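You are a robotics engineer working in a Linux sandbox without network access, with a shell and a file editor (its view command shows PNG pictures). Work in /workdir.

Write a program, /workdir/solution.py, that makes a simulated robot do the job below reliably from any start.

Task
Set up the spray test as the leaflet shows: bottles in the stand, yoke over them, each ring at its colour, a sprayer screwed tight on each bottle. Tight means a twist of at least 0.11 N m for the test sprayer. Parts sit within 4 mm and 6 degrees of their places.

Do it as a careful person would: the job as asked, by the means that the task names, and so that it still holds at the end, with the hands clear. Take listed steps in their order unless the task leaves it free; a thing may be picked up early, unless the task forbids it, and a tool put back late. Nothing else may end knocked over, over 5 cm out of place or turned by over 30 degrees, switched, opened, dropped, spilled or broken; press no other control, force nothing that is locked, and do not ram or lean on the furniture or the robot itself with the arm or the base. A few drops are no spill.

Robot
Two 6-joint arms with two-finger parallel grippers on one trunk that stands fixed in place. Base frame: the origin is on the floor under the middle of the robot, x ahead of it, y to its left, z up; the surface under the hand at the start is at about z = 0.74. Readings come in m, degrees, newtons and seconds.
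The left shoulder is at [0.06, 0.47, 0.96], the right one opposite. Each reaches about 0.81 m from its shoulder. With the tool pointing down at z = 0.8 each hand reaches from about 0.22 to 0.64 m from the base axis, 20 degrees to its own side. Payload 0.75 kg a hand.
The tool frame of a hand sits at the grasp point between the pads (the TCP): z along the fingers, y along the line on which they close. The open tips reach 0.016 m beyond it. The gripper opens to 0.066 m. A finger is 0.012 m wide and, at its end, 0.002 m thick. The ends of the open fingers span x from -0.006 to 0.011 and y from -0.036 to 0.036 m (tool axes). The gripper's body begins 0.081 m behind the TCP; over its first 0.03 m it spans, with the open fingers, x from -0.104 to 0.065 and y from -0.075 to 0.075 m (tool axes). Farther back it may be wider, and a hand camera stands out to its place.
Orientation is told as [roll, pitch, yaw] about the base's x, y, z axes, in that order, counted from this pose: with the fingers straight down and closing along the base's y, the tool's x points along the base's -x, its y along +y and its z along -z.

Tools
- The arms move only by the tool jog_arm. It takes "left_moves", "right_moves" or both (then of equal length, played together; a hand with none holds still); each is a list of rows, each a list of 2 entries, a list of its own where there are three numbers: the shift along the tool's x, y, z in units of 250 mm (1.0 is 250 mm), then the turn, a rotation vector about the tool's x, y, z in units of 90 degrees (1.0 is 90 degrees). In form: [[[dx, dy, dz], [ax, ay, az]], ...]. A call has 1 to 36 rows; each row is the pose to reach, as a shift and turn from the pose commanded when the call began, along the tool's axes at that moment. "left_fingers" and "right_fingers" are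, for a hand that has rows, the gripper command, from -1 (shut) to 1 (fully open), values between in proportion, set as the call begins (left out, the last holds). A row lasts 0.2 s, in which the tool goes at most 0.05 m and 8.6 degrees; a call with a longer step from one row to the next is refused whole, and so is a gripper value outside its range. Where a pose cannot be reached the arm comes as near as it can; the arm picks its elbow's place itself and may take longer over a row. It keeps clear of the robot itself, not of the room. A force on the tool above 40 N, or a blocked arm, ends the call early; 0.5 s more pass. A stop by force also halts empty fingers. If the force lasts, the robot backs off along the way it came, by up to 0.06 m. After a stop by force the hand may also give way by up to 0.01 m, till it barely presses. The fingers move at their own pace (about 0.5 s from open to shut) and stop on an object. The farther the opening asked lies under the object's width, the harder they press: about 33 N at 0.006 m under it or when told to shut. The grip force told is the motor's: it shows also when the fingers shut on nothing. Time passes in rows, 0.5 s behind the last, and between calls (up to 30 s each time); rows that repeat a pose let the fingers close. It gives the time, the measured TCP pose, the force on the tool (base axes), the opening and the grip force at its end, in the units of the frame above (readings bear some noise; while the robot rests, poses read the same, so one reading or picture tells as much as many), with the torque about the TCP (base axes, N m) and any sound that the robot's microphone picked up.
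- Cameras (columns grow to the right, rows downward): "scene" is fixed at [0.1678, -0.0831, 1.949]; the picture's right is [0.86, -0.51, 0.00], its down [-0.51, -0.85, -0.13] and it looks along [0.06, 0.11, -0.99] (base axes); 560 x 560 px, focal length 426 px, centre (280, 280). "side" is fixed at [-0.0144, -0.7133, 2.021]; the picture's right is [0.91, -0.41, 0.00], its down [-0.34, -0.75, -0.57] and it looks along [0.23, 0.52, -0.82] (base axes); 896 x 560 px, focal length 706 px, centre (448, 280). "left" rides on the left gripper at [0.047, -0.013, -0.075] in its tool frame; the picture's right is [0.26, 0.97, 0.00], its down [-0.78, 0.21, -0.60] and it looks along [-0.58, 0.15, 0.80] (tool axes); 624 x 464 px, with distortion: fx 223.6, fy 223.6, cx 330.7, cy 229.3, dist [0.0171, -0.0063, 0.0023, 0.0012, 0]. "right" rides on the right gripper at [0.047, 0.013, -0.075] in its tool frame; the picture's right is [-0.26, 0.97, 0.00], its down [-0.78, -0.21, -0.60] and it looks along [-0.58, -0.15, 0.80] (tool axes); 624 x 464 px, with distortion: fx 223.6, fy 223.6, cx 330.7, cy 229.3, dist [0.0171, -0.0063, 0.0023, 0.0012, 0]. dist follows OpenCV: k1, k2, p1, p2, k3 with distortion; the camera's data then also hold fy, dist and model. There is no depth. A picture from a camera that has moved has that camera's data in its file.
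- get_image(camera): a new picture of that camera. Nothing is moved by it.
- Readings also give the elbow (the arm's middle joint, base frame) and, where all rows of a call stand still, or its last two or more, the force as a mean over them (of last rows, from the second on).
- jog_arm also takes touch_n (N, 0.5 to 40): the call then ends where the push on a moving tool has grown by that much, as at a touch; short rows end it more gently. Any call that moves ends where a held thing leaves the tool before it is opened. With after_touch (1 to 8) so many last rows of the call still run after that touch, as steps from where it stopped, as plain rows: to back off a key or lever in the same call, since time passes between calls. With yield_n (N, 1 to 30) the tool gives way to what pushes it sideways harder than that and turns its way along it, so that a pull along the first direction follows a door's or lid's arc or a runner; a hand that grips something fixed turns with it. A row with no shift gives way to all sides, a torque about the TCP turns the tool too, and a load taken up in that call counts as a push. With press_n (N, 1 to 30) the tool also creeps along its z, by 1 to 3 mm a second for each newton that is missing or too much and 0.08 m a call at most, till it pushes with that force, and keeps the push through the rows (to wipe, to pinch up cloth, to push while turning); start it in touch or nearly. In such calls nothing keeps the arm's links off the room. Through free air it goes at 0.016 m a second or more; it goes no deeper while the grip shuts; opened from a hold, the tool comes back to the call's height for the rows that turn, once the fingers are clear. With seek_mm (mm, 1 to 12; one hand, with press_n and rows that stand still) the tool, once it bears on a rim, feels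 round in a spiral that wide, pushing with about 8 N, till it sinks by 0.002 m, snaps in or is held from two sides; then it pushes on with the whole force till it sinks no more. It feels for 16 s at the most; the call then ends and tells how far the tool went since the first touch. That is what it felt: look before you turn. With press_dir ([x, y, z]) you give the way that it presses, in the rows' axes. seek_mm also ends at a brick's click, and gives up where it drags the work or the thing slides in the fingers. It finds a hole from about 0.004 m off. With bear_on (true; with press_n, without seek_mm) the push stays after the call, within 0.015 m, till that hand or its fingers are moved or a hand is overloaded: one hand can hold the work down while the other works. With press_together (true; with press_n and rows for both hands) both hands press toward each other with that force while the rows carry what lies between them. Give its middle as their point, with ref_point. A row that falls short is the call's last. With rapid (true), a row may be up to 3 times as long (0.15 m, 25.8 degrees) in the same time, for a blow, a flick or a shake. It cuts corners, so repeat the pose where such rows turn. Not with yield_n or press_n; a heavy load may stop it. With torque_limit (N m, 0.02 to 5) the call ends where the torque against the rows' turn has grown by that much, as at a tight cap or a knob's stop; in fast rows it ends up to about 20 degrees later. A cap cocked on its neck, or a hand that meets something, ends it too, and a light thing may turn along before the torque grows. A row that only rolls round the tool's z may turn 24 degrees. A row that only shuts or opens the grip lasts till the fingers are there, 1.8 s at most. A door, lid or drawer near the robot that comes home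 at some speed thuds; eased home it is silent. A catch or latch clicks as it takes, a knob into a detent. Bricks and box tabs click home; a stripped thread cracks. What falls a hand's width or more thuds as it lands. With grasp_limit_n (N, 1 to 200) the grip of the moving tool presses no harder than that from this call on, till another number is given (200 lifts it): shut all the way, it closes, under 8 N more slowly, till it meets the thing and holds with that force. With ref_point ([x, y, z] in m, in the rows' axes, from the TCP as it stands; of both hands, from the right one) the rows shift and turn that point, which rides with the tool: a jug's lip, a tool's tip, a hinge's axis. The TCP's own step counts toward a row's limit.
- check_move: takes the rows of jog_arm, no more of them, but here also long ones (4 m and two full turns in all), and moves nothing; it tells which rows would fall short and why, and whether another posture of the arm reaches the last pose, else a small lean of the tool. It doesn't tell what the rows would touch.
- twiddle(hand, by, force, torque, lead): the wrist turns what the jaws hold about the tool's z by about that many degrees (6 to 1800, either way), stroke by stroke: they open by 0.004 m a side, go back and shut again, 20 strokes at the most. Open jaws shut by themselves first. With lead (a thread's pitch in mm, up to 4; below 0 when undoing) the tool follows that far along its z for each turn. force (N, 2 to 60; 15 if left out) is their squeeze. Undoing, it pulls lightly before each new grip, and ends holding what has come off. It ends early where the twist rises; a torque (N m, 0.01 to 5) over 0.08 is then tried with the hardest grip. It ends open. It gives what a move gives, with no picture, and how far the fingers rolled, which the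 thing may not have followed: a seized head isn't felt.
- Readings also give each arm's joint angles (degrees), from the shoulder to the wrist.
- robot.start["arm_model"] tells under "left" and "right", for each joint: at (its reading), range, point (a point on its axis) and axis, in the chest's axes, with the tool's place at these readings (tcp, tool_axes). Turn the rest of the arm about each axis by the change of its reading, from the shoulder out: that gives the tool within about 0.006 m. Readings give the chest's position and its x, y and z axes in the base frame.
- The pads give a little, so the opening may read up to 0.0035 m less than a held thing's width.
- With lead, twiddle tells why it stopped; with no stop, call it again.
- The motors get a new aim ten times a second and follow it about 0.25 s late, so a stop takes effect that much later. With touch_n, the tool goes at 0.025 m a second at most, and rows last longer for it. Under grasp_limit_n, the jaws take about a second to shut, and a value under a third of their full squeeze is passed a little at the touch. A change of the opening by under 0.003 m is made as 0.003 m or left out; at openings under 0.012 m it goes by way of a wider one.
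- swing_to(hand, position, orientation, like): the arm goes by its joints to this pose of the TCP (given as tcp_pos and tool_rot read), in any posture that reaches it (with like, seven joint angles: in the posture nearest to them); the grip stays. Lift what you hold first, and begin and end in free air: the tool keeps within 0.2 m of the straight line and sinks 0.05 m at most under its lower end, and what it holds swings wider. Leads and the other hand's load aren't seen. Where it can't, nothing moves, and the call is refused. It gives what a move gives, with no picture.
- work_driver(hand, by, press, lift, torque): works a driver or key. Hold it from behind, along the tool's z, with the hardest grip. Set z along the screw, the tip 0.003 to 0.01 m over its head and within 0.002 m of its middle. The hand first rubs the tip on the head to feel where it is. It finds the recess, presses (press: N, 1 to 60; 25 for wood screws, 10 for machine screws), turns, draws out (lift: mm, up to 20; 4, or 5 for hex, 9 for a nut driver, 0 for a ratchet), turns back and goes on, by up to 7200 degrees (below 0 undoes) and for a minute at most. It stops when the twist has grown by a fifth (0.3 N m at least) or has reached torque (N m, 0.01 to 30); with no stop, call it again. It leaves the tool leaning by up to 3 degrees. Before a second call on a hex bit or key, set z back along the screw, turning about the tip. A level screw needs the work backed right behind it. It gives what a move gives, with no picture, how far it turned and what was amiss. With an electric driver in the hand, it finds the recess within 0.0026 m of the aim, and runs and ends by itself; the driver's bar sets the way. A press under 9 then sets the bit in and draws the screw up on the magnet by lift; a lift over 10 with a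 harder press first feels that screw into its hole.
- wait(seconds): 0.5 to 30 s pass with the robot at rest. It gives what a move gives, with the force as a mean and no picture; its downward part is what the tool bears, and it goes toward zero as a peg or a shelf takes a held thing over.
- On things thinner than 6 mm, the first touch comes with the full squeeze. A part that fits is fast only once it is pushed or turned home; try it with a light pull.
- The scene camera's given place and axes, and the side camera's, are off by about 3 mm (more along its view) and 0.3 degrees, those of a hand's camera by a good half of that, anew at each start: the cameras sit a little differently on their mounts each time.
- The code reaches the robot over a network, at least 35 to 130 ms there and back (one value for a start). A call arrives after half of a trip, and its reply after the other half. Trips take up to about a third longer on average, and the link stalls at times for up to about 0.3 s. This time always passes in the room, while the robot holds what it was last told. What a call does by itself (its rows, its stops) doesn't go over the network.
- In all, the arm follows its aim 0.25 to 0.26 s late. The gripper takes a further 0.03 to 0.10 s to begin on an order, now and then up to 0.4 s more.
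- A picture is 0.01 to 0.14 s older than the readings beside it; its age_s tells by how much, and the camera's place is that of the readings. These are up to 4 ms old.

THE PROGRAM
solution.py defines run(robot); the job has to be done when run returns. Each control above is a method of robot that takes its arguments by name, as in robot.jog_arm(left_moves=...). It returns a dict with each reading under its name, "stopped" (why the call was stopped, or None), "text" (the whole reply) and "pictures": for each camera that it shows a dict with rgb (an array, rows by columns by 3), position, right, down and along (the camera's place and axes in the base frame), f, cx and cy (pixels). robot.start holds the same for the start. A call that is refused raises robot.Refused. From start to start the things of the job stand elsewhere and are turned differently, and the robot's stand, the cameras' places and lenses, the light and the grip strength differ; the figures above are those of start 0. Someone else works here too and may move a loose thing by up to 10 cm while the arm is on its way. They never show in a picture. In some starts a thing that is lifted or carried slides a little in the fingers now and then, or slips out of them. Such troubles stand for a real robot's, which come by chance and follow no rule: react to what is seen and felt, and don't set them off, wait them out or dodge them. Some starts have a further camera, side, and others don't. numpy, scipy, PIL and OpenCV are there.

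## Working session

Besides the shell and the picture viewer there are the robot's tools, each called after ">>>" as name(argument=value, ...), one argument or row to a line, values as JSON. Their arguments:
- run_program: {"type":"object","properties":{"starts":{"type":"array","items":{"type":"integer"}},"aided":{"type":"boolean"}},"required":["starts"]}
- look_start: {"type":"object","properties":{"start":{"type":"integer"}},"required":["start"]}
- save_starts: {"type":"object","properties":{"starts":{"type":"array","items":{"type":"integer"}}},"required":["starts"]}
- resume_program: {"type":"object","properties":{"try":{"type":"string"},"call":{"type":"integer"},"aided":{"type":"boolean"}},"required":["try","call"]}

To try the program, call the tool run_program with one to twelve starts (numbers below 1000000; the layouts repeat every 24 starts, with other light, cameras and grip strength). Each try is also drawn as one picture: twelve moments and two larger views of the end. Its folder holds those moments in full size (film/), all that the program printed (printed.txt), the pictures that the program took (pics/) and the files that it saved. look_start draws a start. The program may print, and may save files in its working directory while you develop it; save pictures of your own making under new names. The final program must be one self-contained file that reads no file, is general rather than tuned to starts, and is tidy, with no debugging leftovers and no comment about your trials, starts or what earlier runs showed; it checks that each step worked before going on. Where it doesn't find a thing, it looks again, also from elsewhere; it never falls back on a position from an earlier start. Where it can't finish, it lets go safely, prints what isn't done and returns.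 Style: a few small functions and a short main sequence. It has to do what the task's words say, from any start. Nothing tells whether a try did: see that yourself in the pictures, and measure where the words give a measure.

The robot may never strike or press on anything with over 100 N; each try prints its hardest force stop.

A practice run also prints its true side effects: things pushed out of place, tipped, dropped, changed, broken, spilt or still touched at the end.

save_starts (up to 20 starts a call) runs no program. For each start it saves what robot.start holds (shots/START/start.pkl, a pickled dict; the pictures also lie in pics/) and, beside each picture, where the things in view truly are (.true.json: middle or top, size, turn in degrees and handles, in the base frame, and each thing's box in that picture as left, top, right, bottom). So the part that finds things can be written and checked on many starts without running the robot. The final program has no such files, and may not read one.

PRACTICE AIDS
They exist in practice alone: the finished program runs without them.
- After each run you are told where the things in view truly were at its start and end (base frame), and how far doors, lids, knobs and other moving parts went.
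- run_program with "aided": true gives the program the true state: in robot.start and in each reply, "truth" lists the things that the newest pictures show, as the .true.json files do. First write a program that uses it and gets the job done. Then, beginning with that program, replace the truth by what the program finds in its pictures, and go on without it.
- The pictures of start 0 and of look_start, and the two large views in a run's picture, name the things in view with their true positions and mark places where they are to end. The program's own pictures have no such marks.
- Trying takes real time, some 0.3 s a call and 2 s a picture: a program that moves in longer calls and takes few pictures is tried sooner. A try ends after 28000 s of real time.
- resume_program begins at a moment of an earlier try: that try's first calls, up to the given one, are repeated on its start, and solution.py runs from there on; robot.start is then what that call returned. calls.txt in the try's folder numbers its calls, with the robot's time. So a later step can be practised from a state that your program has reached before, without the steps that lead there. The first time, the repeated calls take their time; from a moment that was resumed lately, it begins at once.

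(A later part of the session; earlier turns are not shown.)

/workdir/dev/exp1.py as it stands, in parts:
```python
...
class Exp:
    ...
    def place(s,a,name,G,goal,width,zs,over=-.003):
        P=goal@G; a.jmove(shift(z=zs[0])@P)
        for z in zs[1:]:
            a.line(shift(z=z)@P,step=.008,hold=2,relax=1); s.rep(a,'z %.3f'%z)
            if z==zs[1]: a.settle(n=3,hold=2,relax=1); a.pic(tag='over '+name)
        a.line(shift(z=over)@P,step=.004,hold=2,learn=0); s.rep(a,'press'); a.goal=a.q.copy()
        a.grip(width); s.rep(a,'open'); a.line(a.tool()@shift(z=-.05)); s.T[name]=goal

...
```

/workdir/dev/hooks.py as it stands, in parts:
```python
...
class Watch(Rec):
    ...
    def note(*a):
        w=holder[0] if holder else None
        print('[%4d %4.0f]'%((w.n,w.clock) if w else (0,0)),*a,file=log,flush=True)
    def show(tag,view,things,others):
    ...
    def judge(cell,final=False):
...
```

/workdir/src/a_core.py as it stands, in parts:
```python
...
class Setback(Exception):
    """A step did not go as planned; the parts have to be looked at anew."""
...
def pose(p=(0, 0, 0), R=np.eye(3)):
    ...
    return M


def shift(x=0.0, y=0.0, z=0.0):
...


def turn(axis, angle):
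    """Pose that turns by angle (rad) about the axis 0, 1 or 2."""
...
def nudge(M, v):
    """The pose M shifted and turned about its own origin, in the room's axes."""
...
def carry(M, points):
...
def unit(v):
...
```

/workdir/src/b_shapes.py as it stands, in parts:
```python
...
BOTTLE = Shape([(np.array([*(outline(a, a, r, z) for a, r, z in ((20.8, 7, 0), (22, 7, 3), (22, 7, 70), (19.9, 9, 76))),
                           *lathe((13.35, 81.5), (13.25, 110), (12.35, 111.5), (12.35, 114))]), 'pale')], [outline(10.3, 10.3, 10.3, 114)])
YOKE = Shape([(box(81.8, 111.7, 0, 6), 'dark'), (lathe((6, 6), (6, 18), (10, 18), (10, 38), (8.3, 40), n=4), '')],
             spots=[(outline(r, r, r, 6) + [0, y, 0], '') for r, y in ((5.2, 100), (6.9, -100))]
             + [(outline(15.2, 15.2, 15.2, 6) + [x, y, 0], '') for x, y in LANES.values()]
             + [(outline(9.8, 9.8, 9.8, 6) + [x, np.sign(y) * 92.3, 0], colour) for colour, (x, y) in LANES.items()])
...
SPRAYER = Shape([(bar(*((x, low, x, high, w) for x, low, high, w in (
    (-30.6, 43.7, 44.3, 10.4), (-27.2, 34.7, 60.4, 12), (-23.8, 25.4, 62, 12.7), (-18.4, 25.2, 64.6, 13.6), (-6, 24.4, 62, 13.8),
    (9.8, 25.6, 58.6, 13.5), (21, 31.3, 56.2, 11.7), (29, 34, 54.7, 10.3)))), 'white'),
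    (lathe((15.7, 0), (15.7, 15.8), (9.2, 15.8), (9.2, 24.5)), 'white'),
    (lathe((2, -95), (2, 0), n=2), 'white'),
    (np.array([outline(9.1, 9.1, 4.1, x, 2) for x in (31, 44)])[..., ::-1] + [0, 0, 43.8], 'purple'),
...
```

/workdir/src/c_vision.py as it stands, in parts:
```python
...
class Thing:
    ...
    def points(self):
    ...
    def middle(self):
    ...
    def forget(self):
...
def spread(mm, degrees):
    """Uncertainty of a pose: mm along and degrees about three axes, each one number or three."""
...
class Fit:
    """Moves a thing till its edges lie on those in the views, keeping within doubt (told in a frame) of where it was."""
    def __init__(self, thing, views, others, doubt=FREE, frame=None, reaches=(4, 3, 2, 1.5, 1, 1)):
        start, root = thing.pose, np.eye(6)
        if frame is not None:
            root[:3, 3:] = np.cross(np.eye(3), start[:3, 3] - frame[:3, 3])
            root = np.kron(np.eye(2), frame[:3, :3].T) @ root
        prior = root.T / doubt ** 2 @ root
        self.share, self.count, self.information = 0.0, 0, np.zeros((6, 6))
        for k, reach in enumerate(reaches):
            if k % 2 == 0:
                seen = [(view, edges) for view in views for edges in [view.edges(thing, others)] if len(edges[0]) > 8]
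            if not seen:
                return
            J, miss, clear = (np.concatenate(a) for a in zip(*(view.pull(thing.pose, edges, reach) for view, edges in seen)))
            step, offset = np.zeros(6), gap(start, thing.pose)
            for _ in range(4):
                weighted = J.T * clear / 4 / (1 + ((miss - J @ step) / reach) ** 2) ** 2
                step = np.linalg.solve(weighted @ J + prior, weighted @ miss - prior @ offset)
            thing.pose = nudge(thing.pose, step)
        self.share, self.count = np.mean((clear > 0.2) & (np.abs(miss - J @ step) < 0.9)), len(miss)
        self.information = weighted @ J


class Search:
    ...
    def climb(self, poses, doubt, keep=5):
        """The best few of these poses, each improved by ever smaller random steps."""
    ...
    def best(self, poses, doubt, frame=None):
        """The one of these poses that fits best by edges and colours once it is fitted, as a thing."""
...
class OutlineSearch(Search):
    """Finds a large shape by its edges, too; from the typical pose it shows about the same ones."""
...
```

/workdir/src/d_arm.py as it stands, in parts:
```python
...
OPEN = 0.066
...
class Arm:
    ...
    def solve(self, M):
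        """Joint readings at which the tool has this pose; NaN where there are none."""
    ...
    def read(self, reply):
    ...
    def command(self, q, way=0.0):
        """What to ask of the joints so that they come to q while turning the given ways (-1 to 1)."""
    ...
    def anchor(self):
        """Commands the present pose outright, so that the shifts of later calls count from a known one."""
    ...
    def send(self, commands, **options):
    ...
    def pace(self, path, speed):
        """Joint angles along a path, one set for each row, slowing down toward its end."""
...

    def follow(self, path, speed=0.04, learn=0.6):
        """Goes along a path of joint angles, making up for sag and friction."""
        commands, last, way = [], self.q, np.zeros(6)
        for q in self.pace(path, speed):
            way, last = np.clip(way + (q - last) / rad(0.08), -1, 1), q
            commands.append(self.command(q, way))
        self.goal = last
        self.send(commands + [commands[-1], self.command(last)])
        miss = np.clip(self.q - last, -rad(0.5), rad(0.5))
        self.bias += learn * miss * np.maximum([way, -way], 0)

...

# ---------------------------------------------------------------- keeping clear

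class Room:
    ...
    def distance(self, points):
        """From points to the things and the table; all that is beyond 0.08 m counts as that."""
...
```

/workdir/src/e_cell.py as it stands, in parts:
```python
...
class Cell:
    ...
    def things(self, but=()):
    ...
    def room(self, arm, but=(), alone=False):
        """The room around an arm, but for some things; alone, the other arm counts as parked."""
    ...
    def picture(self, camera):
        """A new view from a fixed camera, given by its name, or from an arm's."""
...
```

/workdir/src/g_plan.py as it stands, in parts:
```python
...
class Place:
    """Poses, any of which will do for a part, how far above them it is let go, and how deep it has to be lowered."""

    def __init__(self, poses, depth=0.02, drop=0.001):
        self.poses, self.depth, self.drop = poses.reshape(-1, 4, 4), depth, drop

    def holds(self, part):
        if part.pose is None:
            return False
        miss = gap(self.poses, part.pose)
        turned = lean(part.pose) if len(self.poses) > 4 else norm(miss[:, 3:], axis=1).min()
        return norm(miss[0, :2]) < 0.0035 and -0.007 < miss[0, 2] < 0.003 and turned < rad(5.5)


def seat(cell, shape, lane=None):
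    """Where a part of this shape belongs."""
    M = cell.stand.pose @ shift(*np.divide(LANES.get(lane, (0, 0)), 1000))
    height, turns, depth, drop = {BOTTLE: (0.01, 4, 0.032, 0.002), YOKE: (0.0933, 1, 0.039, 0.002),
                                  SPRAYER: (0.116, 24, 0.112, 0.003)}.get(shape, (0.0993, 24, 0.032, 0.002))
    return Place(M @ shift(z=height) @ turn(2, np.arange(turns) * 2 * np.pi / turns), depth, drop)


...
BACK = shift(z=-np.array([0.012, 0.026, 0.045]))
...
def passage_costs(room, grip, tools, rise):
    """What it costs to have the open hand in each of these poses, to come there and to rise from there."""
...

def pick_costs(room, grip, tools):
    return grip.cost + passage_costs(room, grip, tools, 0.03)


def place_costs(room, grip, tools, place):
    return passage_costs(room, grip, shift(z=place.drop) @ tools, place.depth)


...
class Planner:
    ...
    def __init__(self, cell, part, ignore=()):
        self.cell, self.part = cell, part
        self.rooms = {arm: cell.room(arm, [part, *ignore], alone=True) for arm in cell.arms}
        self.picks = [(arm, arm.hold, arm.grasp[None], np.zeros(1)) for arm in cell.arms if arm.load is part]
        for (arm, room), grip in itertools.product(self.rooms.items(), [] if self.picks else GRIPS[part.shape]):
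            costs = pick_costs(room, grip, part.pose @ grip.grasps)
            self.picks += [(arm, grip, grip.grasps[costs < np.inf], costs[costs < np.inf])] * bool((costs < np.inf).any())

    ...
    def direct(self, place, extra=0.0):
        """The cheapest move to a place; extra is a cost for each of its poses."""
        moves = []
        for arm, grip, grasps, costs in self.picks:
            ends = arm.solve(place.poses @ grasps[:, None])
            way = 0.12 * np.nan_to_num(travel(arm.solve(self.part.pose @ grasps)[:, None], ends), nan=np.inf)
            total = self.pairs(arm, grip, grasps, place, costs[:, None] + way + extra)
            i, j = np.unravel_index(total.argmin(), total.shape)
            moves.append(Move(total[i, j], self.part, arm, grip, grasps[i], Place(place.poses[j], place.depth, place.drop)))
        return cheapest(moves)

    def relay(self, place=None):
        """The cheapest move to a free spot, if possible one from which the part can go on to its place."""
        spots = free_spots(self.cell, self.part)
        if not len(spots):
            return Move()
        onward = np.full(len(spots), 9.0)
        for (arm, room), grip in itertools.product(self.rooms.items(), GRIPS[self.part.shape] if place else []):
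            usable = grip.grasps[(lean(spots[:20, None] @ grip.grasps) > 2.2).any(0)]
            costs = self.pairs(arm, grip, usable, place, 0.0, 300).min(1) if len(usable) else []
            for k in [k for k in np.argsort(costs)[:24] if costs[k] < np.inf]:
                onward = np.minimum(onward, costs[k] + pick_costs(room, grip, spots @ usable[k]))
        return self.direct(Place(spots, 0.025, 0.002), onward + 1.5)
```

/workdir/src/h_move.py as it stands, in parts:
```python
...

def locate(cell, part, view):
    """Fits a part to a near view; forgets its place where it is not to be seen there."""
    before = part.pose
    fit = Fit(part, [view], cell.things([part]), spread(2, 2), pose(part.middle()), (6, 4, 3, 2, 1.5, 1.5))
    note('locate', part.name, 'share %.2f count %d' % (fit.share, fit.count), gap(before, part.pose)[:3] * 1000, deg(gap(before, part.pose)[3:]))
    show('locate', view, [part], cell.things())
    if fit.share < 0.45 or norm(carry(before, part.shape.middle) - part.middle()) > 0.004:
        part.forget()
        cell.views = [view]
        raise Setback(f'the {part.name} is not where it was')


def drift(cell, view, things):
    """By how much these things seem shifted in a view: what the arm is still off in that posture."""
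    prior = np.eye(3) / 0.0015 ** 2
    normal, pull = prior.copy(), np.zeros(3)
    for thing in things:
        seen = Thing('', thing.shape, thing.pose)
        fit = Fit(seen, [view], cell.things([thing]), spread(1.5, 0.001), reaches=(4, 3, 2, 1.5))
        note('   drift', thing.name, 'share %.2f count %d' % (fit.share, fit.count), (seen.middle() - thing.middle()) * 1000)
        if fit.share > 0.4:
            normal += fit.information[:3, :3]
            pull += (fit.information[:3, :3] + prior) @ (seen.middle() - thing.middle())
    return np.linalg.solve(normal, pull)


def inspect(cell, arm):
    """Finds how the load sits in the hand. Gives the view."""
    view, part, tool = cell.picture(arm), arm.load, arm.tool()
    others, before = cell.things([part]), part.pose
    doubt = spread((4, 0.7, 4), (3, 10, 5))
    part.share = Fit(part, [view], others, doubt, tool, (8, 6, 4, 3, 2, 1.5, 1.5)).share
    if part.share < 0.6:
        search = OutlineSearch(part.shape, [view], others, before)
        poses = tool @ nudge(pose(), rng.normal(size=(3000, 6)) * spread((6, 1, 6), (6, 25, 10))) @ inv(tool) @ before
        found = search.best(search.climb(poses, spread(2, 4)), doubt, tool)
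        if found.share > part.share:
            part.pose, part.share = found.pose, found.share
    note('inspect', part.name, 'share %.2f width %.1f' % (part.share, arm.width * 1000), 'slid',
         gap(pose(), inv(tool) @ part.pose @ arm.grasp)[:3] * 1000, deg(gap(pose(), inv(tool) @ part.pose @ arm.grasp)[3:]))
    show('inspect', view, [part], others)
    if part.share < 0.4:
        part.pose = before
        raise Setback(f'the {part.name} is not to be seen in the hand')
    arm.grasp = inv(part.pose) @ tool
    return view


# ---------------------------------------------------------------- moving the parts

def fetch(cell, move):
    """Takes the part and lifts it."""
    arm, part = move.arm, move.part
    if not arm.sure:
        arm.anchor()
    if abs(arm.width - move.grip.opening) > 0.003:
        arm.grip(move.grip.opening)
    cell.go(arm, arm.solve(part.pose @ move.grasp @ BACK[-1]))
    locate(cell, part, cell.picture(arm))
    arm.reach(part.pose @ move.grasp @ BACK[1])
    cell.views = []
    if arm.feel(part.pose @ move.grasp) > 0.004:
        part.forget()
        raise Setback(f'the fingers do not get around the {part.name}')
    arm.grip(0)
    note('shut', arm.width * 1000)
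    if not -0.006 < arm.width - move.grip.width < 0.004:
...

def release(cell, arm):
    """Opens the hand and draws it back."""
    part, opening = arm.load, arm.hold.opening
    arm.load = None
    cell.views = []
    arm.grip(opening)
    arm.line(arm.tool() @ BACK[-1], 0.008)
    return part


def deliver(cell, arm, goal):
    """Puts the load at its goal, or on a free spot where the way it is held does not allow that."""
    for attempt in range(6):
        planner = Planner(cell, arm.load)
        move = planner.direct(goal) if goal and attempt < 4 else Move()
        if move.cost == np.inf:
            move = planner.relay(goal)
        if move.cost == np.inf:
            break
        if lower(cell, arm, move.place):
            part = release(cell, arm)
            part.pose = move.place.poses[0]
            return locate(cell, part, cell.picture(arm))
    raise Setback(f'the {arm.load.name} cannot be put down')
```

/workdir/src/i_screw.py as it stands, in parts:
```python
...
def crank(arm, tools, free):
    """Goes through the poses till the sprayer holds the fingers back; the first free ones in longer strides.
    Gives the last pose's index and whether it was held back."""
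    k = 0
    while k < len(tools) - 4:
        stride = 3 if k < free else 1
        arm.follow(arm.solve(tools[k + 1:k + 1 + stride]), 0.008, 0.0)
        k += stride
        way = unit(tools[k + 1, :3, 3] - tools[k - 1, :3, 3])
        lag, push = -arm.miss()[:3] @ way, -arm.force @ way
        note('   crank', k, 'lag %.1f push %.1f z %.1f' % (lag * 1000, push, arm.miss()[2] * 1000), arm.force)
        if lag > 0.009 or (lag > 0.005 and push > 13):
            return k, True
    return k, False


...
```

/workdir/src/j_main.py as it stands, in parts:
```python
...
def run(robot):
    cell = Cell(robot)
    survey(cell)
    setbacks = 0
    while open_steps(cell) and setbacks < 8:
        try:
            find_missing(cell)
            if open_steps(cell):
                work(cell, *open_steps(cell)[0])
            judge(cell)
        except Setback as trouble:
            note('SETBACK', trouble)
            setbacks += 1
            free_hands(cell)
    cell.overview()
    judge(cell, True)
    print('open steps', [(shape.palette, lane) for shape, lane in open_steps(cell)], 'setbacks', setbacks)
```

```bash
cd /workdir; python - <<'EOF'
import re
def sub(path,old,new,count=1):
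    s=open(path).read(); assert old in s,(path,old); open(path,'w').write(s.replace(old,new,count))
# ---- fit share
sub('src/c_vision.py',"np.mean((clear > 0.2) & (np.abs(miss - J @ step) < 0.9)), len(miss)",
    "np.mean((clear > 0.2) & (np.abs(miss - J @ step) < np.maximum(0.9, 0.0006 * norm(J[:, :3], axis=1)))), len(miss)")
# ---- arm
s=open('src/d_arm.py').read()
a=s.index("    def follow(self"); b=s.index("# ---------------------------------------------------------------- keeping clear")
s=s[:a]+'''    def follow(self, path, speed=0.04, learn=0.25):
        """Goes along a path of joint angles, making up for sag and friction."""
        commands, last, way = [], self.q, np.zeros(6)
        for q in self.pace(path, speed):
            way, last = np.clip(way + (q - last) / rad(0.08), -1, 1), q
            commands.append(self.command(q, way))
        self.goal = last
        self.send(commands + [commands[-1], self.command(last)])
        miss = np.clip(self.q - last, -rad(0.5), rad(0.5))
        self.bias += learn * miss * np.maximum([way, -way], 0)

    def line(self, target, speed=0.015, learn=0.25):
        """Moves the tool straight to a pose."""
        start = self.tool(self.goal)
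        step = gap(start, target)
        n = int(max(norm(step[:3]) / 0.012, norm(step[3:]) / 0.08)) + 1
        path = self.solve(nudge(start, step * np.linspace(0, 1, n + 1)[1:, None]))
        if np.isnan(path).any():
            raise Setback(f'the {self.side} arm cannot go straight there')
        self.follow(path, speed, learn)

    def miss(self):
        """Shift and turn that the tool is off its goal."""
        return gap(self.tool(self.goal), self.tool())

    def feel(self, target, stage=0.015):
        """Moves the tool straight to a pose in short stages; gives how far from it something held the tool back, else 0."""
        start = self.tool(self.goal)
        way = gap(start, target)
        n = int(norm(way[:3]) / stage) + 1
        for k in range(1, n + 1):
            self.line(nudge(start, way * k / n), 0.007, 0.0)
            note('   feel miss', self.miss()[:3] * 1000, deg(self.miss()[3:]), 'force', self.force)
            if self.miss()[:3] @ unit(way[:3]) < -0.006:
                self.goal = self.q
                return norm(gap(self.tool(), target)[:3])
        return 0.0

    def grip(self, width):
        self.goal = self.q
        self.send([self.command(self.goal)] * 3, **{self.side + '_fingers': float(np.clip(2 * width / OPEN - 1, -1, 1))})


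'''+s[b:]
open('src/d_arm.py','w').write(s)
# ---- places
sub('src/g_plan.py','''    """Poses, any of which will do for a part, how far above them it is let go, and how deep it has to be lowered."""

    def __init__(self, poses, depth=0.02, drop=0.001):
        self.poses, self.depth, self.drop = poses.reshape(-1, 4, 4), depth, drop
''','''    """Poses, any of which will do for a part. On its way down it is lined up at each of the heights above them but the last,
    where it is let go; below the height caught it cannot miss its place any more."""

    def __init__(self, poses, heights=(0.025, 0.002), caught=0.012):
        self.poses, self.heights, self.caught = poses.reshape(-1, 4, 4), heights, caught
''')
sub('src/g_plan.py','''    height, turns, depth, drop = {BOTTLE: (0.01, 4, 0.032, 0.002), YOKE: (0.0933, 1, 0.039, 0.002),
                                  SPRAYER: (0.116, 24, 0.112, 0.003)}.get(shape, (0.0993, 24, 0.032, 0.002))
    return Place(M @ shift(z=height) @ turn(2, np.arange(turns) * 2 * np.pi / turns), depth, drop)''',
'''    z, turns, *way = {BOTTLE: (0.01, 4, (0.032, 0.001), 0.014), YOKE: (0.0933, 1, (0.039, 0.001), 0.008),
                      SPRAYER: (0.116, 24, (0.113, 0.018, 0.002), 0.0055)}.get(shape, (0.0993, 24, (0.032, 0.002), 0.017))
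    return Place(M @ shift(z=z) @ turn(2, np.arange(turns) * 2 * np.pi / turns), *way)''')
sub('src/g_plan.py',"shift(z=place.drop) @ tools, place.depth)","shift(z=place.heights[-1]) @ tools, place.heights[0])")
sub('src/g_plan.py',"Place(place.poses[j], place.depth, place.drop)","Place(place.poses[j], place.heights, place.caught)")
sub('src/g_plan.py',"Place(spots, 0.025, 0.002)","Place(spots)")
sub('src/g_plan.py','''def pick_costs(room, grip, tools):
    return grip.cost + passage_costs(room, grip, tools, 0.03)
''','''def pick_costs(room, grip, tools, lift=0.03):
    return grip.cost + passage_costs(room, grip, tools, lift)


def lift_height(room, part):
    """How far a part is best lifted straight up before it goes anywhere else."""
    heights = np.arange(0.02, 0.125, 0.01)
    free = room.distance(part.points() + heights[:, None, None] * Z).min(1)
    passable = np.minimum.accumulate(free) > min(free[0], 0.004) - 0.003
    return heights[np.where(passable, free.clip(0, 0.012) - 0.03 * heights, -1).argmax()]
''')
sub('src/g_plan.py',"            costs = pick_costs(room, grip, part.pose @ grip.grasps)\n","            costs = pick_costs(room, grip, part.pose @ grip.grasps, lift_height(room, part))\n")
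# ---- moves
s=open('src/h_move.py').read()
a=s.index("def locate("); b=s.index("def drift(")
s=s[:a]+'''def locate(cell, part, view, slack=0.004):
    """Fits a part to a near view; forgets its place where it is not to be seen within slack of there."""
    before = part.pose
    fit = Fit(part, [view], cell.things([part]), spread(500 * slack, 500 * slack), pose(part.middle()), (6, 4, 3, 2, 1.5, 1.5))
    note('locate', part.name, 'share %.2f count %d' % (fit.share, fit.count), gap(before, part.pose)[:3] * 1000, deg(gap(before, part.pose)[3:]))
    show('locate', view, [part], cell.things())
    if fit.share < 0.45 or norm(carry(before, part.shape.middle) - part.middle()) > slack:
        part.forget()
        cell.views = [view]
        raise Setback(f'the {part.name} is not where it was')


'''+s[b:]
a=s.index("def inspect("); b=s.index("def release(")
s=s[:a]+'''def inspect(cell, arm):
    """Finds how the load sits in the hand; a bottle gives a little in the grip. Gives the view."""
    view, part, tool = cell.picture(arm), arm.load, arm.tool()
    squeeze = np.clip(1 - (arm.hold.width - arm.width) / 0.044, 0.9, 1) if part.shape is BOTTLE else 1
    expected = tool @ np.diag([1, squeeze, 1, 1]) @ inv(tool) @ part.pose
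    seen, others, doubt = Thing('', part.shape, expected), cell.things([part]), spread((4, 0.7, 4), (3, 10, 5))
    seen.share = Fit(seen, [view], others, doubt, tool, (8, 6, 4, 3, 2, 1.5, 1.5)).share
    if seen.share < 0.6:
        search = OutlineSearch(part.shape, [view], others, expected)
        poses = tool @ nudge(pose(), rng.normal(size=(3000, 6)) * spread((6, 1, 6), (6, 25, 10))) @ inv(tool) @ expected
        seen = max(seen, search.best(search.climb(poses, spread(2, 4)), doubt, tool), key=lambda thing: thing.share)
    slid = gap(pose(), inv(tool) @ seen.pose @ inv(expected) @ tool)
    note('inspect', part.name, 'share %.2f width %.1f' % (seen.share, arm.width * 1000), 'slid', slid[:3] * 1000, deg(slid[3:]))
    show('inspect', view, [seen], others)
    if seen.share < 0.4:
        raise Setback(f'the {part.name} is not to be seen in the hand')
    part.pose = seen.pose @ inv(expected) @ part.pose
    arm.grasp = inv(part.pose) @ tool
    return view


# ---------------------------------------------------------------- moving the parts

def fetch(cell, move):
    """Takes the part and lifts it."""
    arm, part = move.arm, move.part
    if not arm.sure:
        arm.anchor()
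    if abs(arm.width - move.grip.opening) > 0.003:
        arm.grip(move.grip.opening)
    cell.go(arm, arm.solve(part.pose @ move.grasp @ BACK[-1]))
    locate(cell, part, cell.picture(arm))
    arm.line(part.pose @ move.grasp @ BACK[1], 0.01)
    cell.views = []
    if arm.feel(part.pose @ move.grasp):
        part.forget()
        raise Setback(f'the fingers do not get around the {part.name}')
    arm.grip(0)
    note('shut', arm.width * 1000)
    if not -0.006 < arm.width - move.grip.width < 0.004:
        part.forget()
        raise Setback(f'the fingers did not shut on the {part.name}')
    lift = lift_height(cell.room(arm, [part]), part)
    arm.load, arm.hold, arm.grasp = part, move.grip, inv(part.pose) @ arm.tool()
    arm.line(shift(z=lift) @ arm.tool(), 0.01)
    inspect(cell, arm)


def lower(cell, arm, place, guides):
    """Brings the load over its place, lines it up by pictures and lowers it. Tells whether it got there."""
    part, target, top = arm.load, place.poses[0], place.heights[0]
    above = arm.solve(shift(z=top + np.array([0.02, 0.01, 0])) @ target @ arm.grasp)
    cell.go(arm, above[np.argmax(~np.isnan(above[:, 0]))])
    arm.line(shift(z=top) @ target @ arm.grasp)
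    for high, low in zip(place.heights, place.heights[1:]):
        view = inspect(cell, arm)
        aim = pose(drift(cell, view, guides)) @ target
        note('offset', (aim - target)[:3, 3] * 1000, 'to mend', gap(part.pose, shift(z=high) @ aim)[:3] * 1000, deg(gap(part.pose, aim)[3:]))
        arm.line(shift(z=high) @ aim @ arm.grasp)
        if arm.feel(shift(z=low) @ aim @ arm.grasp, 0.02):
            break
    inspect(cell, arm)
    miss = gap(aim, part.pose)
    note('lowered', miss[:3] * 1000, deg(miss[3:]))
    if miss[2] < place.caught and norm(miss[:2]) < 0.005 and norm(miss[3:]) < rad(8):
        return True
    arm.goal = arm.q
    arm.line(shift(z=max(top - miss[2], 0)) @ arm.tool(), 0.01)
    return False


'''+s[b:]
s=s.replace('''        if lower(cell, arm, move.place):
            part = release(cell, arm)
            part.pose = move.place.poses[0]
            return locate(cell, part, cell.picture(arm))''','''        target = move.place.poses[0]
        guides = [thing for thing in cell.things([arm.load]) if thing is cell.stand
                  or norm(thing.middle()[:2] - target[:2, 3]) < 0.09 and norm((thing.middle() - cell.stand.middle())[:2]) < 0.085]
        if lower(cell, arm, move.place, guides):
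            part = release(cell, arm)
            part.pose = target
            return locate(cell, part, cell.picture(arm), 0.004 if move.place.heights == goal.heights else 0.012)''')
s=s.replace("0.004 if move.place.heights == goal.heights else 0.012","0.004 if goal and move.place.heights == goal.heights else 0.012")
open('src/h_move.py','w').write(s)
sub('src/j_main.py',"setbacks < 8","setbacks < 4")
sub('src/j_main.py',"            setbacks += 1\n","            setbacks += 1\n            judge(cell)\n")
sub('src/j_main.py',"    setbacks = 0\n","    setbacks = 0\n    judge(cell)\n")
sub('src/i_screw.py',"if lag > 0.009 or (lag > 0.005 and push > 13):","if lag > 0.014 or (lag > 0.007 and push > 13):")
EOF
export OMP_NUM_THREADS=1 OPENBLAS_NUM_THREADS=1; python tmp/p1.py 3 7 8 10 11 12 2>&1 | cut -c1-260
```

```text
import 0.3 [[216], [168], [34, 135, 26, 72], [168], [168], [168], [168]]
--- 3 [ 0.39 -0.02]
r>R0 c1.2 t30/30 | b>L0 c0.9 t15/15 | y>L0 c1.0 t15/15 | g>L0 c0.7 t0/0 | y>L0 c0.9 t15/15
b>R0 c2.2 t30/30 | r>R0 c1.6 t0/0 | g>R0 c1.8 t10/10 | y>R0 c1.6 t10/10
b>R0 c1.6 t30/30 | r>R1 c2.8 t23/70 | g>R2 c3.9 t16/90 | y>R1 c5.4 t14/80
4s
--- 7 [0.44 0.03]
r>L0 c1.3 t30/30 | b>L0 c1.0 t15/15 | y>L0 c1.0 t15/15 | g>L0 c0.8 t0/0 | y>L0 c1.0 t15/15
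b>R0 c2.4 t38/38 | r>R0 c1.8 t20/20 | g>R0 c2.2 t30/30 | y>R0 c2.0 t20/20
b>R0 c2.2 t60/60 | r>R1 c3.3 t27/70 | g>R2 c3.0 t3/90 | y>R2 c4.5 t28/90
4s
--- 8 [ 0.39 -0.02]
r>R0 c0.9 t15/15 | b>L0 c0.9 t15/15 | y>L0 c1.1 t15/15 | g>L0 c0.7 t0/0 | y>L0 c0.9 t15/15
b>R0 c2.0 t20/20 | r~L0 c5.4 t10/10 | r>L0 c2.0 t30/30 | g>R0 c1.8 t10/10 | y>R0 c1.4 t0/0
b~R3 c8.3 t34/36 | b>R2 c3.8 t15/90 | r>R2 c4.0 t37/90 | g>R2 c4.2 t26/90 | y>R2 c3.3 t12/90
10s
--- 10 [0.39 0.08]
r>L0 c1.0 t15/15 | b>L0 c0.7 t0/0 | y>L0 c0.8 t0/0 | g>L0 c0.8 t0/0 | y>L0 c0.7 t0/0
b>R0 c3.3 t38/38 | r>R0 c1.8 t20/20 | g>R0 c2.1 t30/30 | y>R0 c1.7 t10/10
b>L2 c4.3 t90/90 | r>R0 c1.3 t29/30 | g>R2 c4.6 t3/90 | y>R2 c4.3 t2/90
4s
--- 11 [0.39 0.13]
r>L0 c0.8 t0/0 | b>L0 c0.7 t0/0 | y>L0 c0.7 t0/0 | g>L0 c0.7 t0/0 | y>L0 c0.8 t0/0
b~R0 c4.5 t0/0 | b>L0 c1.5 t0/0 | r>L0 c1.5 t0/0 | g>R0 c2.8 t38/38 | y>R0 c1.8 t20/20
b>L2 c3.9 t89/90 | r>R0 c1.5 t45/45 | g>R1 c3.1 t27/70 | y~R1 c5.4 t2/0 | y>R2 c2.7 t0/90
7s
--- 12 [ 0.39 -0.02]
r>R0 c1.2 t30/30 | b>L0 c0.9 t15/15 | y>L0 c1.1 t15/15 | g>L0 c0.8 t0/0 | y>L0 c0.9 t15/15
b>R0 c1.9 t20/20 | r>R0 c1.5 t0/0 | g>R0 c1.8 t10/10 | y>R0 c1.5 t0/0
b>R0 c1.5 t30/30 | r>R1 c2.8 t26/70 | g>R2 c4.3 t3/90 | y>R1 c3.9 t26/70
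5s
```

>>> run_program(
  starts=[3,7,8,11],
  aided=true,
)

```text
start 3: the program ran to its end; ended at 1618 s after 793 calls; force stops 0; side effects: none; picture: runs/026_start3/film.png
truly, at the start (base frame, m): neck yoke middle [0.484, 0.244, 0.76], turned -92.0 degrees; square test bottle middle [0.465, 0.483, 0.797], turned -37.0 degrees; blue lane ring middle [0.348, -0.334, 0.745], turned -45.0 degrees; square test bottle middle [0.323, 0.411, 0.797], turned -38.0 degrees; red lane ring middle [0.246, -0.18, 0.745], turned 128.0 degrees; square test bottle middle [0.34, 0.307, 0.797], turned 16.0 degrees; green lane ring middle [0.263, -0.372, 0.745], turned 27.0 degrees; square test bottle middle [0.319, 0.138, 0.797], turned 79.0 degrees; yellow lane ring middle [0.282, -0.294, 0.745], turned -96.0 degrees; test sprayer middle [0.382, -0.172, 0.756], turned -79.0 degrees; test sprayer middle [0.413, -0.297, 0.837], turned -90.0 degrees; test sprayer middle [0.518, -0.303, 0.755], turned 73.0 degrees; test sprayer middle [0.493, -0.376, 0.758], turned -71.0 degrees; leaflet middle [0.696, 0.05, 0.873], turned -93.0 degrees
truly, at the end (base frame, m): neck yoke middle [0.391, -0.02, 0.853], turned -90.0 degrees; square test bottle middle [0.444, 0.034, 0.807], turned -93.0 degrees; blue lane ring middle [0.444, 0.034, 0.844], turned 50.0 degrees; square test bottle middle [0.336, -0.074, 0.807], turned 178.0 degrees; red lane ring middle [0.445, -0.073, 0.844], turned 49.0 degrees; square test bottle middle [0.336, 0.034, 0.807], turned 87.0 degrees; green lane ring middle [0.337, 0.034, 0.844], turned 144.0 degrees; square test bottle middle [0.444, -0.074, 0.807], turned 88.0 degrees; yellow lane ring middle [0.337, -0.074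, 0.844], turned -76.0 degrees; test sprayer middle [0.336, -0.067, 0.837], turned 177.0 degrees; test sprayer middle [0.438, 0.038, 0.837], turned -121.0 degrees; test sprayer middle [0.443, -0.067, 0.837], turned -169.0 degrees; test sprayer middle [0.336, 0.041, 0.837], turned 180.0 degrees
open steps [] setbacks 1

start 7: the program ran to its end; ended at 1353 s after 670 calls; force stops 0; side effects: none; picture: runs/026_start7/film.png
truly, at the start (base frame, m): neck yoke middle [0.49, 0.33, 0.76], turned -90.0 degrees; square test bottle middle [0.302, 0.462, 0.797], turned -100.0 degrees; blue lane ring middle [0.31, -0.299, 0.745], turned 168.0 degrees; square test bottle middle [0.335, 0.377, 0.797], turned -91.0 degrees; red lane ring middle [0.312, -0.108, 0.745], turned -62.0 degrees; square test bottle middle [0.366, 0.31, 0.797], turned 177.0 degrees; green lane ring middle [0.398, -0.374, 0.745], turned -13.0 degrees; square test bottle middle [0.306, 0.236, 0.797], turned -17.0 degrees; yellow lane ring middle [0.412, -0.254, 0.745], turned 15.0 degrees; test sprayer middle [0.421, -0.141, 0.757], turned 25.0 degrees; test sprayer middle [0.558, -0.172, 0.753], turned -21.0 degrees; test sprayer middle [0.463, -0.303, 0.837], turned -90.0 degrees; test sprayer middle [0.565, -0.384, 0.757], turned 117.0 degrees
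truly, at the end (base frame, m): neck yoke middle [0.441, 0.03, 0.853], turned -90.0 degrees; square test bottle middle [0.386, 0.084, 0.807], turned -180.0 degrees; blue lane ring middle [0.495, 0.084, 0.844], turned 111.0 degrees; square test bottle middle [0.386, -0.024, 0.807], turned -90.0 degrees; red lane ring middle [0.495, -0.024, 0.844], turned -69.0 degrees; green lane ring middle [0.387, 0.084, 0.844], turned -23.0 degrees; square test bottle middle [0.494, -0.024, 0.807], turned 88.0 degrees; yellow lane ring middle [0.387, -0.023, 0.844], turned 69.0 degrees; test sprayer middle [0.315, -0.158, 0.757], turned 71.0 degrees; test sprayer middle [0.492, 0.077, 0.837], turned -17.0 degrees; test sprayer middle [0.547, 0.0, 0.814], turned -179.0 degrees; test sprayer middle [0.494, -0.017, 0.837], turned 176.0 degrees
open steps [([np.str_('purple'), np.str_('white')], 'green'), ([np.str_('purple'), np.str_('white')], 'yellow')] setbacks 4

start 8: the program ran to its end; ended at 919 s after 463 calls; force stops 0; side effects: none; picture: runs/026_start8/film.png
truly, at the start (base frame, m): neck yoke middle [0.456, 0.257, 0.76], turned -94.0 degrees; square test bottle middle [0.383, 0.462, 0.797], turned -67.0 degrees; blue lane ring middle [0.253, -0.374, 0.745], turned -22.0 degrees; square test bottle middle [0.262, 0.33, 0.797], turned -31.0 degrees; red lane ring middle [0.251, -0.082, 0.745], turned -49.0 degrees; square test bottle middle [0.312, 0.179, 0.797], turned -125.0 degrees; green lane ring middle [0.309, -0.459, 0.745], turned 74.0 degrees; square test bottle middle [0.26, 0.085, 0.797], turned -125.0 degrees; yellow lane ring middle [0.309, -0.205, 0.745], turned 126.0 degrees; test sprayer middle [0.437, -0.182, 0.756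], turned 50.0 degrees; test sprayer middle [0.473, -0.285, 0.754], turned 15.0 degrees; test sprayer middle [0.534, -0.374, 0.755], turned -67.0 degrees; test sprayer middle [0.411, -0.469, 0.757], turned -9.0 degrees
truly, at the end (base frame, m): neck yoke middle [0.39, -0.02, 0.853], turned -90.0 degrees; square test bottle middle [0.336, -0.074, 0.807], turned -89.0 degrees; blue lane ring middle [0.444, 0.034, 0.844], turned -83.0 degrees; square test bottle middle [0.337, 0.034, 0.807], turned -90.0 degrees; red lane ring middle [0.444, -0.074, 0.844], turned -68.0 degrees; square test bottle middle [0.444, 0.035, 0.807], turned -90.0 degrees; green lane ring middle [0.336, 0.034, 0.844], turned 24.0 degrees; square test bottle middle [0.444, -0.074, 0.807], turned 180.0 degrees; yellow lane ring middle [0.336, -0.073, 0.844], turned 132.0 degrees; test sprayer middle [0.437, -0.182, 0.756], turned 50.0 degrees; test sprayer middle [0.473, -0.285, 0.754], turned 15.0 degrees; test sprayer middle [0.533, -0.373, 0.757], turned -136.0 degrees; test sprayer middle [0.45, 0.033, 0.846], turned 73.0 degrees
open steps [([np.str_('purple'), np.str_('white')], 'blue'), ([np.str_('purple'), np.str_('white')], 'red'), ([np.str_('purple'), np.str_('white')], 'green'), ([np.str_('purple'), np.str_('white')], 'yellow')] setbacks 4

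start 11: the program ran to its end; ended at 1826 s after 970 calls; force stops 0; side effects: none; picture: runs/026_start11/film.png
truly, at the start (base frame, m): neck yoke middle [0.561, 0.456, 0.76], turned 176.0 degrees; square test bottle middle [0.288, 0.612, 0.797], turned -88.0 degrees; blue lane ring middle [0.282, -0.258, 0.745], turned 52.0 degrees; square test bottle middle [0.344, 0.504, 0.797], turned -121.0 degrees; red lane ring middle [0.265, -0.017, 0.745], turned -154.0 degrees; square test bottle middle [0.265, 0.312, 0.797], turned -66.0 degrees; green lane ring middle [0.326, -0.36, 0.745], turned 71.0 degrees; square test bottle middle [0.352, 0.401, 0.797], turned -12.0 degrees; yellow lane ring middle [0.268, -0.142, 0.745], turned -12.0 degrees; test sprayer middle [0.413, -0.091, 0.837], turned -90.0 degrees; test sprayer middle [0.413, -0.147, 0.837], turned -90.0 degrees; test sprayer middle [0.543, -0.237, 0.757], turned 166.0 degrees; test sprayer middle [0.457, -0.35, 0.757], turned 22.0 degrees; leaflet middle [0.616, 0.074, 0.873], turned -98.0 degrees
truly, at the end (base frame, m): neck yoke middle [0.391, 0.13, 0.853], turned -90.0 degrees; square test bottle middle [0.336, 0.184, 0.807], turned -179.0 degrees; blue lane ring middle [0.445, 0.184, 0.844], turned -100.0 degrees; square test bottle middle [0.336, 0.076, 0.807], turned 177.0 degrees; red lane ring middle [0.444, 0.076, 0.844], turned -176.0 degrees; green lane ring middle [0.336, 0.184, 0.844], turned -150.0 degrees; square test bottle middle [0.444, 0.184, 0.807], turned -2.0 degrees; yellow lane ring middle [0.337, 0.076, 0.844], turned -151.0 degrees; test sprayer middle [0.439, 0.081, 0.837], turned -137.0 degrees; test sprayer middle [0.445, 0.191,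 0.837], turned 169.0 degrees; test sprayer middle [0.336, 0.083, 0.837], turned 179.0 degrees; test sprayer middle [0.342, 0.188, 0.837], turned 119.0 degrees
open steps [] setbacks 1
```

```bash
cd /workdir; for s in 3 7 8 11; do echo "--- $s"; grep -E "===|SETBACK|setback|lowered|cranked|!!|crank (l|r)" runs/026_start$s/log.txt | awk '/=== move sprayer/{f=1} f' | cut -c1-135 ; done; echo; cat runs/026_start*/log.txt | grep -E "lowered" | wc -l;  cat runs/026_start*/log.txt | grep -E "=== move" | wc -l
```

```text
--- 3
[ 404  887] === move sprayer blue right grip 0 cost 1.6 tilt 30/30 [ 0.42 -0.3   0.84] [0.44 0.03 0.86]
[ 427  929] lowered [-0.66 -0.5   1.12] [-1.    0.84 -0.11]
[ 430  934] crank left tilt 16 yaw -119.098222651834
[ 492 1050] cranked 103 True share 0.72 turned 452 lean 0.5 [-0.7   0.53 -3.18]
[ 492 1050] === move sprayer red right grip 1 cost 2.8 tilt 23/70 [ 0.52 -0.31  0.76] [ 0.45 -0.08  0.86]
[ 511 1093] lowered [-1.17  1.05  6.59] [2.25 2.1  0.6 ]
[ 514 1097] === move sprayer red right grip 1 cost 3.3 tilt 9/80 [ 0.29 -0.51  0.75] [ 0.45 -0.08  0.86]
[ 536 1138] lowered [0.09 1.42 2.85] [-0.28  0.48 -0.93]
[ 539 1142] crank right tilt 16 yaw -165.99019553036368
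[ 598 1246] cranked 101 True share 0.81 turned 452 lean 0.2 [ 0.14  0.1  -3.88]
[ 598 1246] === move sprayer green right grip 2 cost 3.9 tilt 16/90 [ 0.5  -0.38  0.76] [0.34 0.03 0.86]
[ 623 1296] lowered [0.53 0.78 7.97] [ 0.73 -0.47 -0.41]
[ 637 1320] lowered [-0.25 -0.85  1.08] [-0.97  0.49 -0.58]
[ 640 1324] crank left tilt 8 yaw 179.83825864217766
[ 701 1440] cranked 101 True share 0.65 turned 450 lean 0.3 [-2.19 -1.68 -5.07]
[ 701 1440] === move sprayer yellow right grip 1 cost 5.4 tilt 14/80 [ 0.38 -0.17  0.76] [ 0.34 -0.08  0.86]
[ 728 1500] lowered [-0.08 -0.33  2.6 ] [-1.19 -0.36 -0.74]
[ 731 1505] crank right tilt 0 yaw 179.185334590786
[ 790 1611] cranked 101 True share 0.71 turned 451 lean 0.8 [-1.43 -0.87 -3.23]
--- 7
[ 269  553] === move sprayer blue right grip 0 cost 2.2 tilt 60/60 [ 0.46 -0.3   0.84] [0.49 0.09 0.86]
[ 294  608] lowered [ 1.51  0.5  11.22] [ 0.11 -0.11 -0.21]
[ 302  622] lowered [ 2.61  0.41 87.26] [ 0.01 -1.19 -0.44]
[ 309  631] lowered [  2.55   1.85 105.21] [ 0.61 -0.88  0.04]
[ 316  641] lowered [  2.45   0.87 105.5 ] [ 0.3  -0.56 -0.4 ]
[ 317  643] SETBACK the sprayer cannot be put down
[ 317  643] setback the sprayer cannot be put down
[ 330  681] === move sprayer blue right grip 2 cost 12.4 tilt 3/0 [ 0.42 -0.14  0.76] [ 0.35 -0.2   0.76]
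[ 340  705] SETBACK no clear way for the right arm
[ 340  705] setback no clear way for the right arm
[ 351  733] === move sprayer blue right grip 1 cost 8.8 tilt 14/0 [ 0.56 -0.17  0.75] [ 0.29 -0.03  0.76]
[ 369  774] lowered [-1.   -1.31  1.58] [-0.28  0.63 -0.  ]
[ 372  778] === move sprayer blue right grip 1 cost 11.8 tilt 2/0 [ 0.34 -0.27  0.76] [ 0.34 -0.32  0.76]
[ 389  814] lowered [-0.35 -0.19  1.92] [ 0.08  0.03 -0.05]
[ 392  818] === move sprayer blue right grip 1 cost 6.7 tilt 19/18 [ 0.35 -0.37  0.76] [0.3  0.1  0.76]
[ 407  845] lowered [ 0.43 -0.32  2.34] [-0.07 -0.2   0.  ]
[ 410  849] === move sprayer blue right grip 1 cost 11.8 tilt 3/0 [ 0.34 -0.24  0.76] [ 0.35 -0.28  0.76]
[ 425  876] lowered [0.51 0.49 1.9 ] [ 0.08 -0.06  0.04]
[ 428  880] === move sprayer blue right grip 1 cost 11.8 tilt 2/0 [ 0.34 -0.28  0.76] [ 0.32 -0.31  0.76]
[ 445  926] lowered [0.24 0.21 2.37] [ 0.02 -0.2   0.  ]
[ 448  930] === move sprayer blue left grip 1 cost 3.7 tilt 19/80 [0.3  0.05 0.76] [0.49 0.09 0.86]
[ 475  990] lowered [-0.57  0.8   1.79] [-0.95 -0.97 -0.54]
[ 478  994] crank left tilt 24 yaw -16.003411899209233
[ 536 1096] cranked 99 True share 0.76 turned 452 lean 0.5 [ 0.85  0.2  -5.03]
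[ 536 1096] === move sprayer red right grip 1 cost 3.3 tilt 28/70 [ 0.56 -0.38  0.76] [ 0.49 -0.02  0.86]
[ 560 1146] lowered [ 0.06 -0.72  4.67] [-0.35  0.09 -0.34]
[ 563 1150] crank right tilt 32 yaw 178.7567437200663
[ 623 1255] cranked 101 True share 0.82 turned 453 lean 0.2 [ 0.22  0.47 -4.58]
[ 623 1255] === move sprayer green right grip 2 cost 2.9 tilt 3/90 [ 0.43 -0.14  0.76] [0.38 0.09 0.86]
[ 634 1276] SETBACK no clear way for the right arm
[ 634 1276] setback no clear way for the right arm
[ 645 1301] === move sprayer green right grip 2 cost 3.4 tilt 2/90 [ 0.43 -0.14  0.76] [0.38 0.09 0.86]
[ 654 1320] SETBACK no clear way for the right arm
[ 663 1341] lowered [0.29 0.27 2.45] [ 0.18 -0.2   0.08]
--- 8
[ 283  572] === move sprayer blue right grip 3 cost 8.3 tilt 33/36 [ 0.41 -0.47  0.76] [ 0.28 -0.39  0.76]
[ 301  611] lowered [-1.51  1.25  2.58] [ 0.17  0.14 -0.25]
[ 304  615] === move sprayer blue right grip 1 cost 6.7 tilt 9/10 [ 0.31 -0.49  0.76] [ 0.52 -0.52  0.76]
[ 323  659] lowered [-0.61 -0.14  1.68] [-0.12  0.03  0.26]
[ 326  663] === move sprayer blue right grip 2 cost 4.7 tilt 14/90 [ 0.3  -0.23  0.76] [0.44 0.03 0.86]
[ 345  704] lowered [-0.22 -0.57  2.17] [-0.11 -0.25  0.32]
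[ 348  708] === move sprayer blue right grip 2 cost 3.8 tilt 16/90 [ 0.25 -0.51  0.76] [0.44 0.03 0.86]
[ 365  740] lowered [-1.92  0.53  0.47] [0.34 0.25 0.07]
[ 368  744] === move sprayer blue right grip 2 cost 3.9 tilt 16/90 [ 0.4  -0.5   0.76] [0.44 0.03 0.86]
[ 385  779] lowered [0.55 0.24 2.67] [ 0.35 -0.36  0.04]
[ 388  783] === move sprayer blue right grip 2 cost 3.9 tilt 17/90 [ 0.3  -0.42  0.76] [0.44 0.03 0.86]
[ 404  810] lowered [-0.33 -0.3   1.85] [ 0.06 -0.41  0.18]
[ 407  814] SETBACK the sprayer is not where it was
[ 418  835] === move sprayer blue right grip 2 cost 5.1 tilt 16/90 [ 0.26 -0.53  0.76] [0.44 0.03 0.86]
[ 435  865] lowered [-0.02  0.22  2.45] [ 0.28  0.3  -0.07]
[ 438  869] === move sprayer blue right grip 2 cost 3.9 tilt 17/90 [ 0.5  -0.49  0.76] [0.44 0.03 0.86]
[ 459  909] SETBACK the right arm cannot go straight there
[ 459  909] setback no clear way for the right arm
--- 11
[ 295  603] === move sprayer blue left grip 2 cost 4.0 tilt 90/90 [ 0.41 -0.15  0.84] [0.44 0.18 0.86]
[ 324  676] lowered [ 0.59 -0.94  9.48] [-0.64 -0.96  0.31]
[ 338  698] lowered [ 0.5  -1.63  9.18] [-0.48 -0.8   0.22]
[ 352  721] lowered [ 0.42 -1.54  8.87] [-0.65 -0.88  0.01]
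[ 366  743] lowered [ 0.47 -1.48  8.88] [-0.65 -1.06 -0.18]
[ 375  763] lowered [-1.64  0.03  2.18] [ 0.21  0.35 -0.37]
[ 378  767] === move sprayer blue left grip 1 cost 2.4 tilt 12/80 [0.54 0.4  0.76] [0.44 0.18 0.86]
[ 402  811] lowered [ 0.86 -0.93  8.53] [-0.37 -0.37 -0.13]
[ 416  833] lowered [ 0.6  -1.02  7.88] [ 0.57 -0.12 -0.39]
[ 430  856] lowered [ 0.92 -0.83  8.04] [ 0.74 -0.83 -0.36]
[ 444  879] lowered [ 0.12 -0.92  4.31] [-0.62  0.09  0.08]
[ 447  883] crank left tilt 0 yaw 168.75556785122083
[ 507  988] cranked 100 True share 0.67 turned 450 lean 0.3 [-1.55  1.6  -4.37]
[ 507  988] === move sprayer red right grip 0 cost 1.5 tilt 45/45 [ 0.41 -0.09  0.84] [0.44 0.08 0.86]
[ 532 1037] lowered [1.07 1.88 8.35] [ 0.5  -0.28  0.16]
[ 546 1059] lowered [1.9  2.38 8.43] [ 0.78 -0.63 -0.01]
[ 560 1082] lowered [-0.45  0.01  3.78] [0.16 0.5  0.08]
[ 563 1086] crank left tilt 16 yaw -134.91720902230907
[ 624 1197] cranked 102 True share 0.58 turned 453 lean 2.0 [-0.7  -1.54 -2.77]
[ 624 1197] === move sprayer green right grip 1 cost 3.0 tilt 27/70 [ 0.45 -0.35  0.76] [0.33 0.18 0.86]
[ 649 1251] lowered [0.51 1.23 7.27] [ 0.5   0.14 -0.4 ]
[ 663 1274] lowered [0.38 0.95 7.72] [ 0.19 -0.51  0.13]
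[ 677 1296] lowered [0.72 1.58 8.04] [ 0.63 -0.33  0.18]
[ 691 1318] lowered [0.68 1.94 8.45] [ 0.55 -0.29  0.33]
[ 700 1343] lowered [2.44 1.56 4.52] [ 0.29 -0.18 -0.16]
[ 703 1347] === move sprayer green right grip 1 cost 3.0 tilt 25/70 [ 0.48 -0.34  0.76] [0.33 0.18 0.86]
[ 725 1387] lowered [ 0.16 -0.62  7.59] [-0.1   0.05  0.38]
[ 739 1410] lowered [0.55 1.02 7.9 ] [ 0.25 -0.16  0.33]
[ 753 1433] lowered [0.84 1.92 8.12] [ 0.45 -0.41  0.25]
[ 767 1456] lowered [-0.06  1.81  3.21] [ 0.69  0.34 -0.33]
[ 770 1460] crank left tilt 0 yaw 118.78320221943494
[ 831 1572] cranked 101 True share 0.73 turned 449 lean 0.9 [-0.88  0.12 -2.55]
[ 831 1572] === move sprayer yellow right grip 1 cost 5.4 tilt 3/0 [ 0.54 -0.24  0.76] [ 0.52 -0.37  0.76]
[ 847 1607] lowered [-0.12  0.46  0.96] [-0.03  0.28 -0.18]
[ 850 1611] === move sprayer yellow right grip 2 cost 2.9 tilt 2/90 [ 0.52 -0.33  0.76] [0.33 0.08 0.86]
[ 874 1658] lowered [-0.23  0.38  7.38] [ 0.7  -0.1  -0.16]
[ 888 1680] lowered [0.14 0.92 7.53] [ 0.44 -0.04  0.22]
[ 902 1703] lowered [-0.43 -0.88  2.67] [-0.03  0.11 -0.15]
[ 905 1707] crank left tilt 0 yaw 179.90366153359074
[ 967 1820] cranked 103 True share 0.62 turned 451 lean 0.5 [-0.3   0.35 -4.36]

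90
72
```

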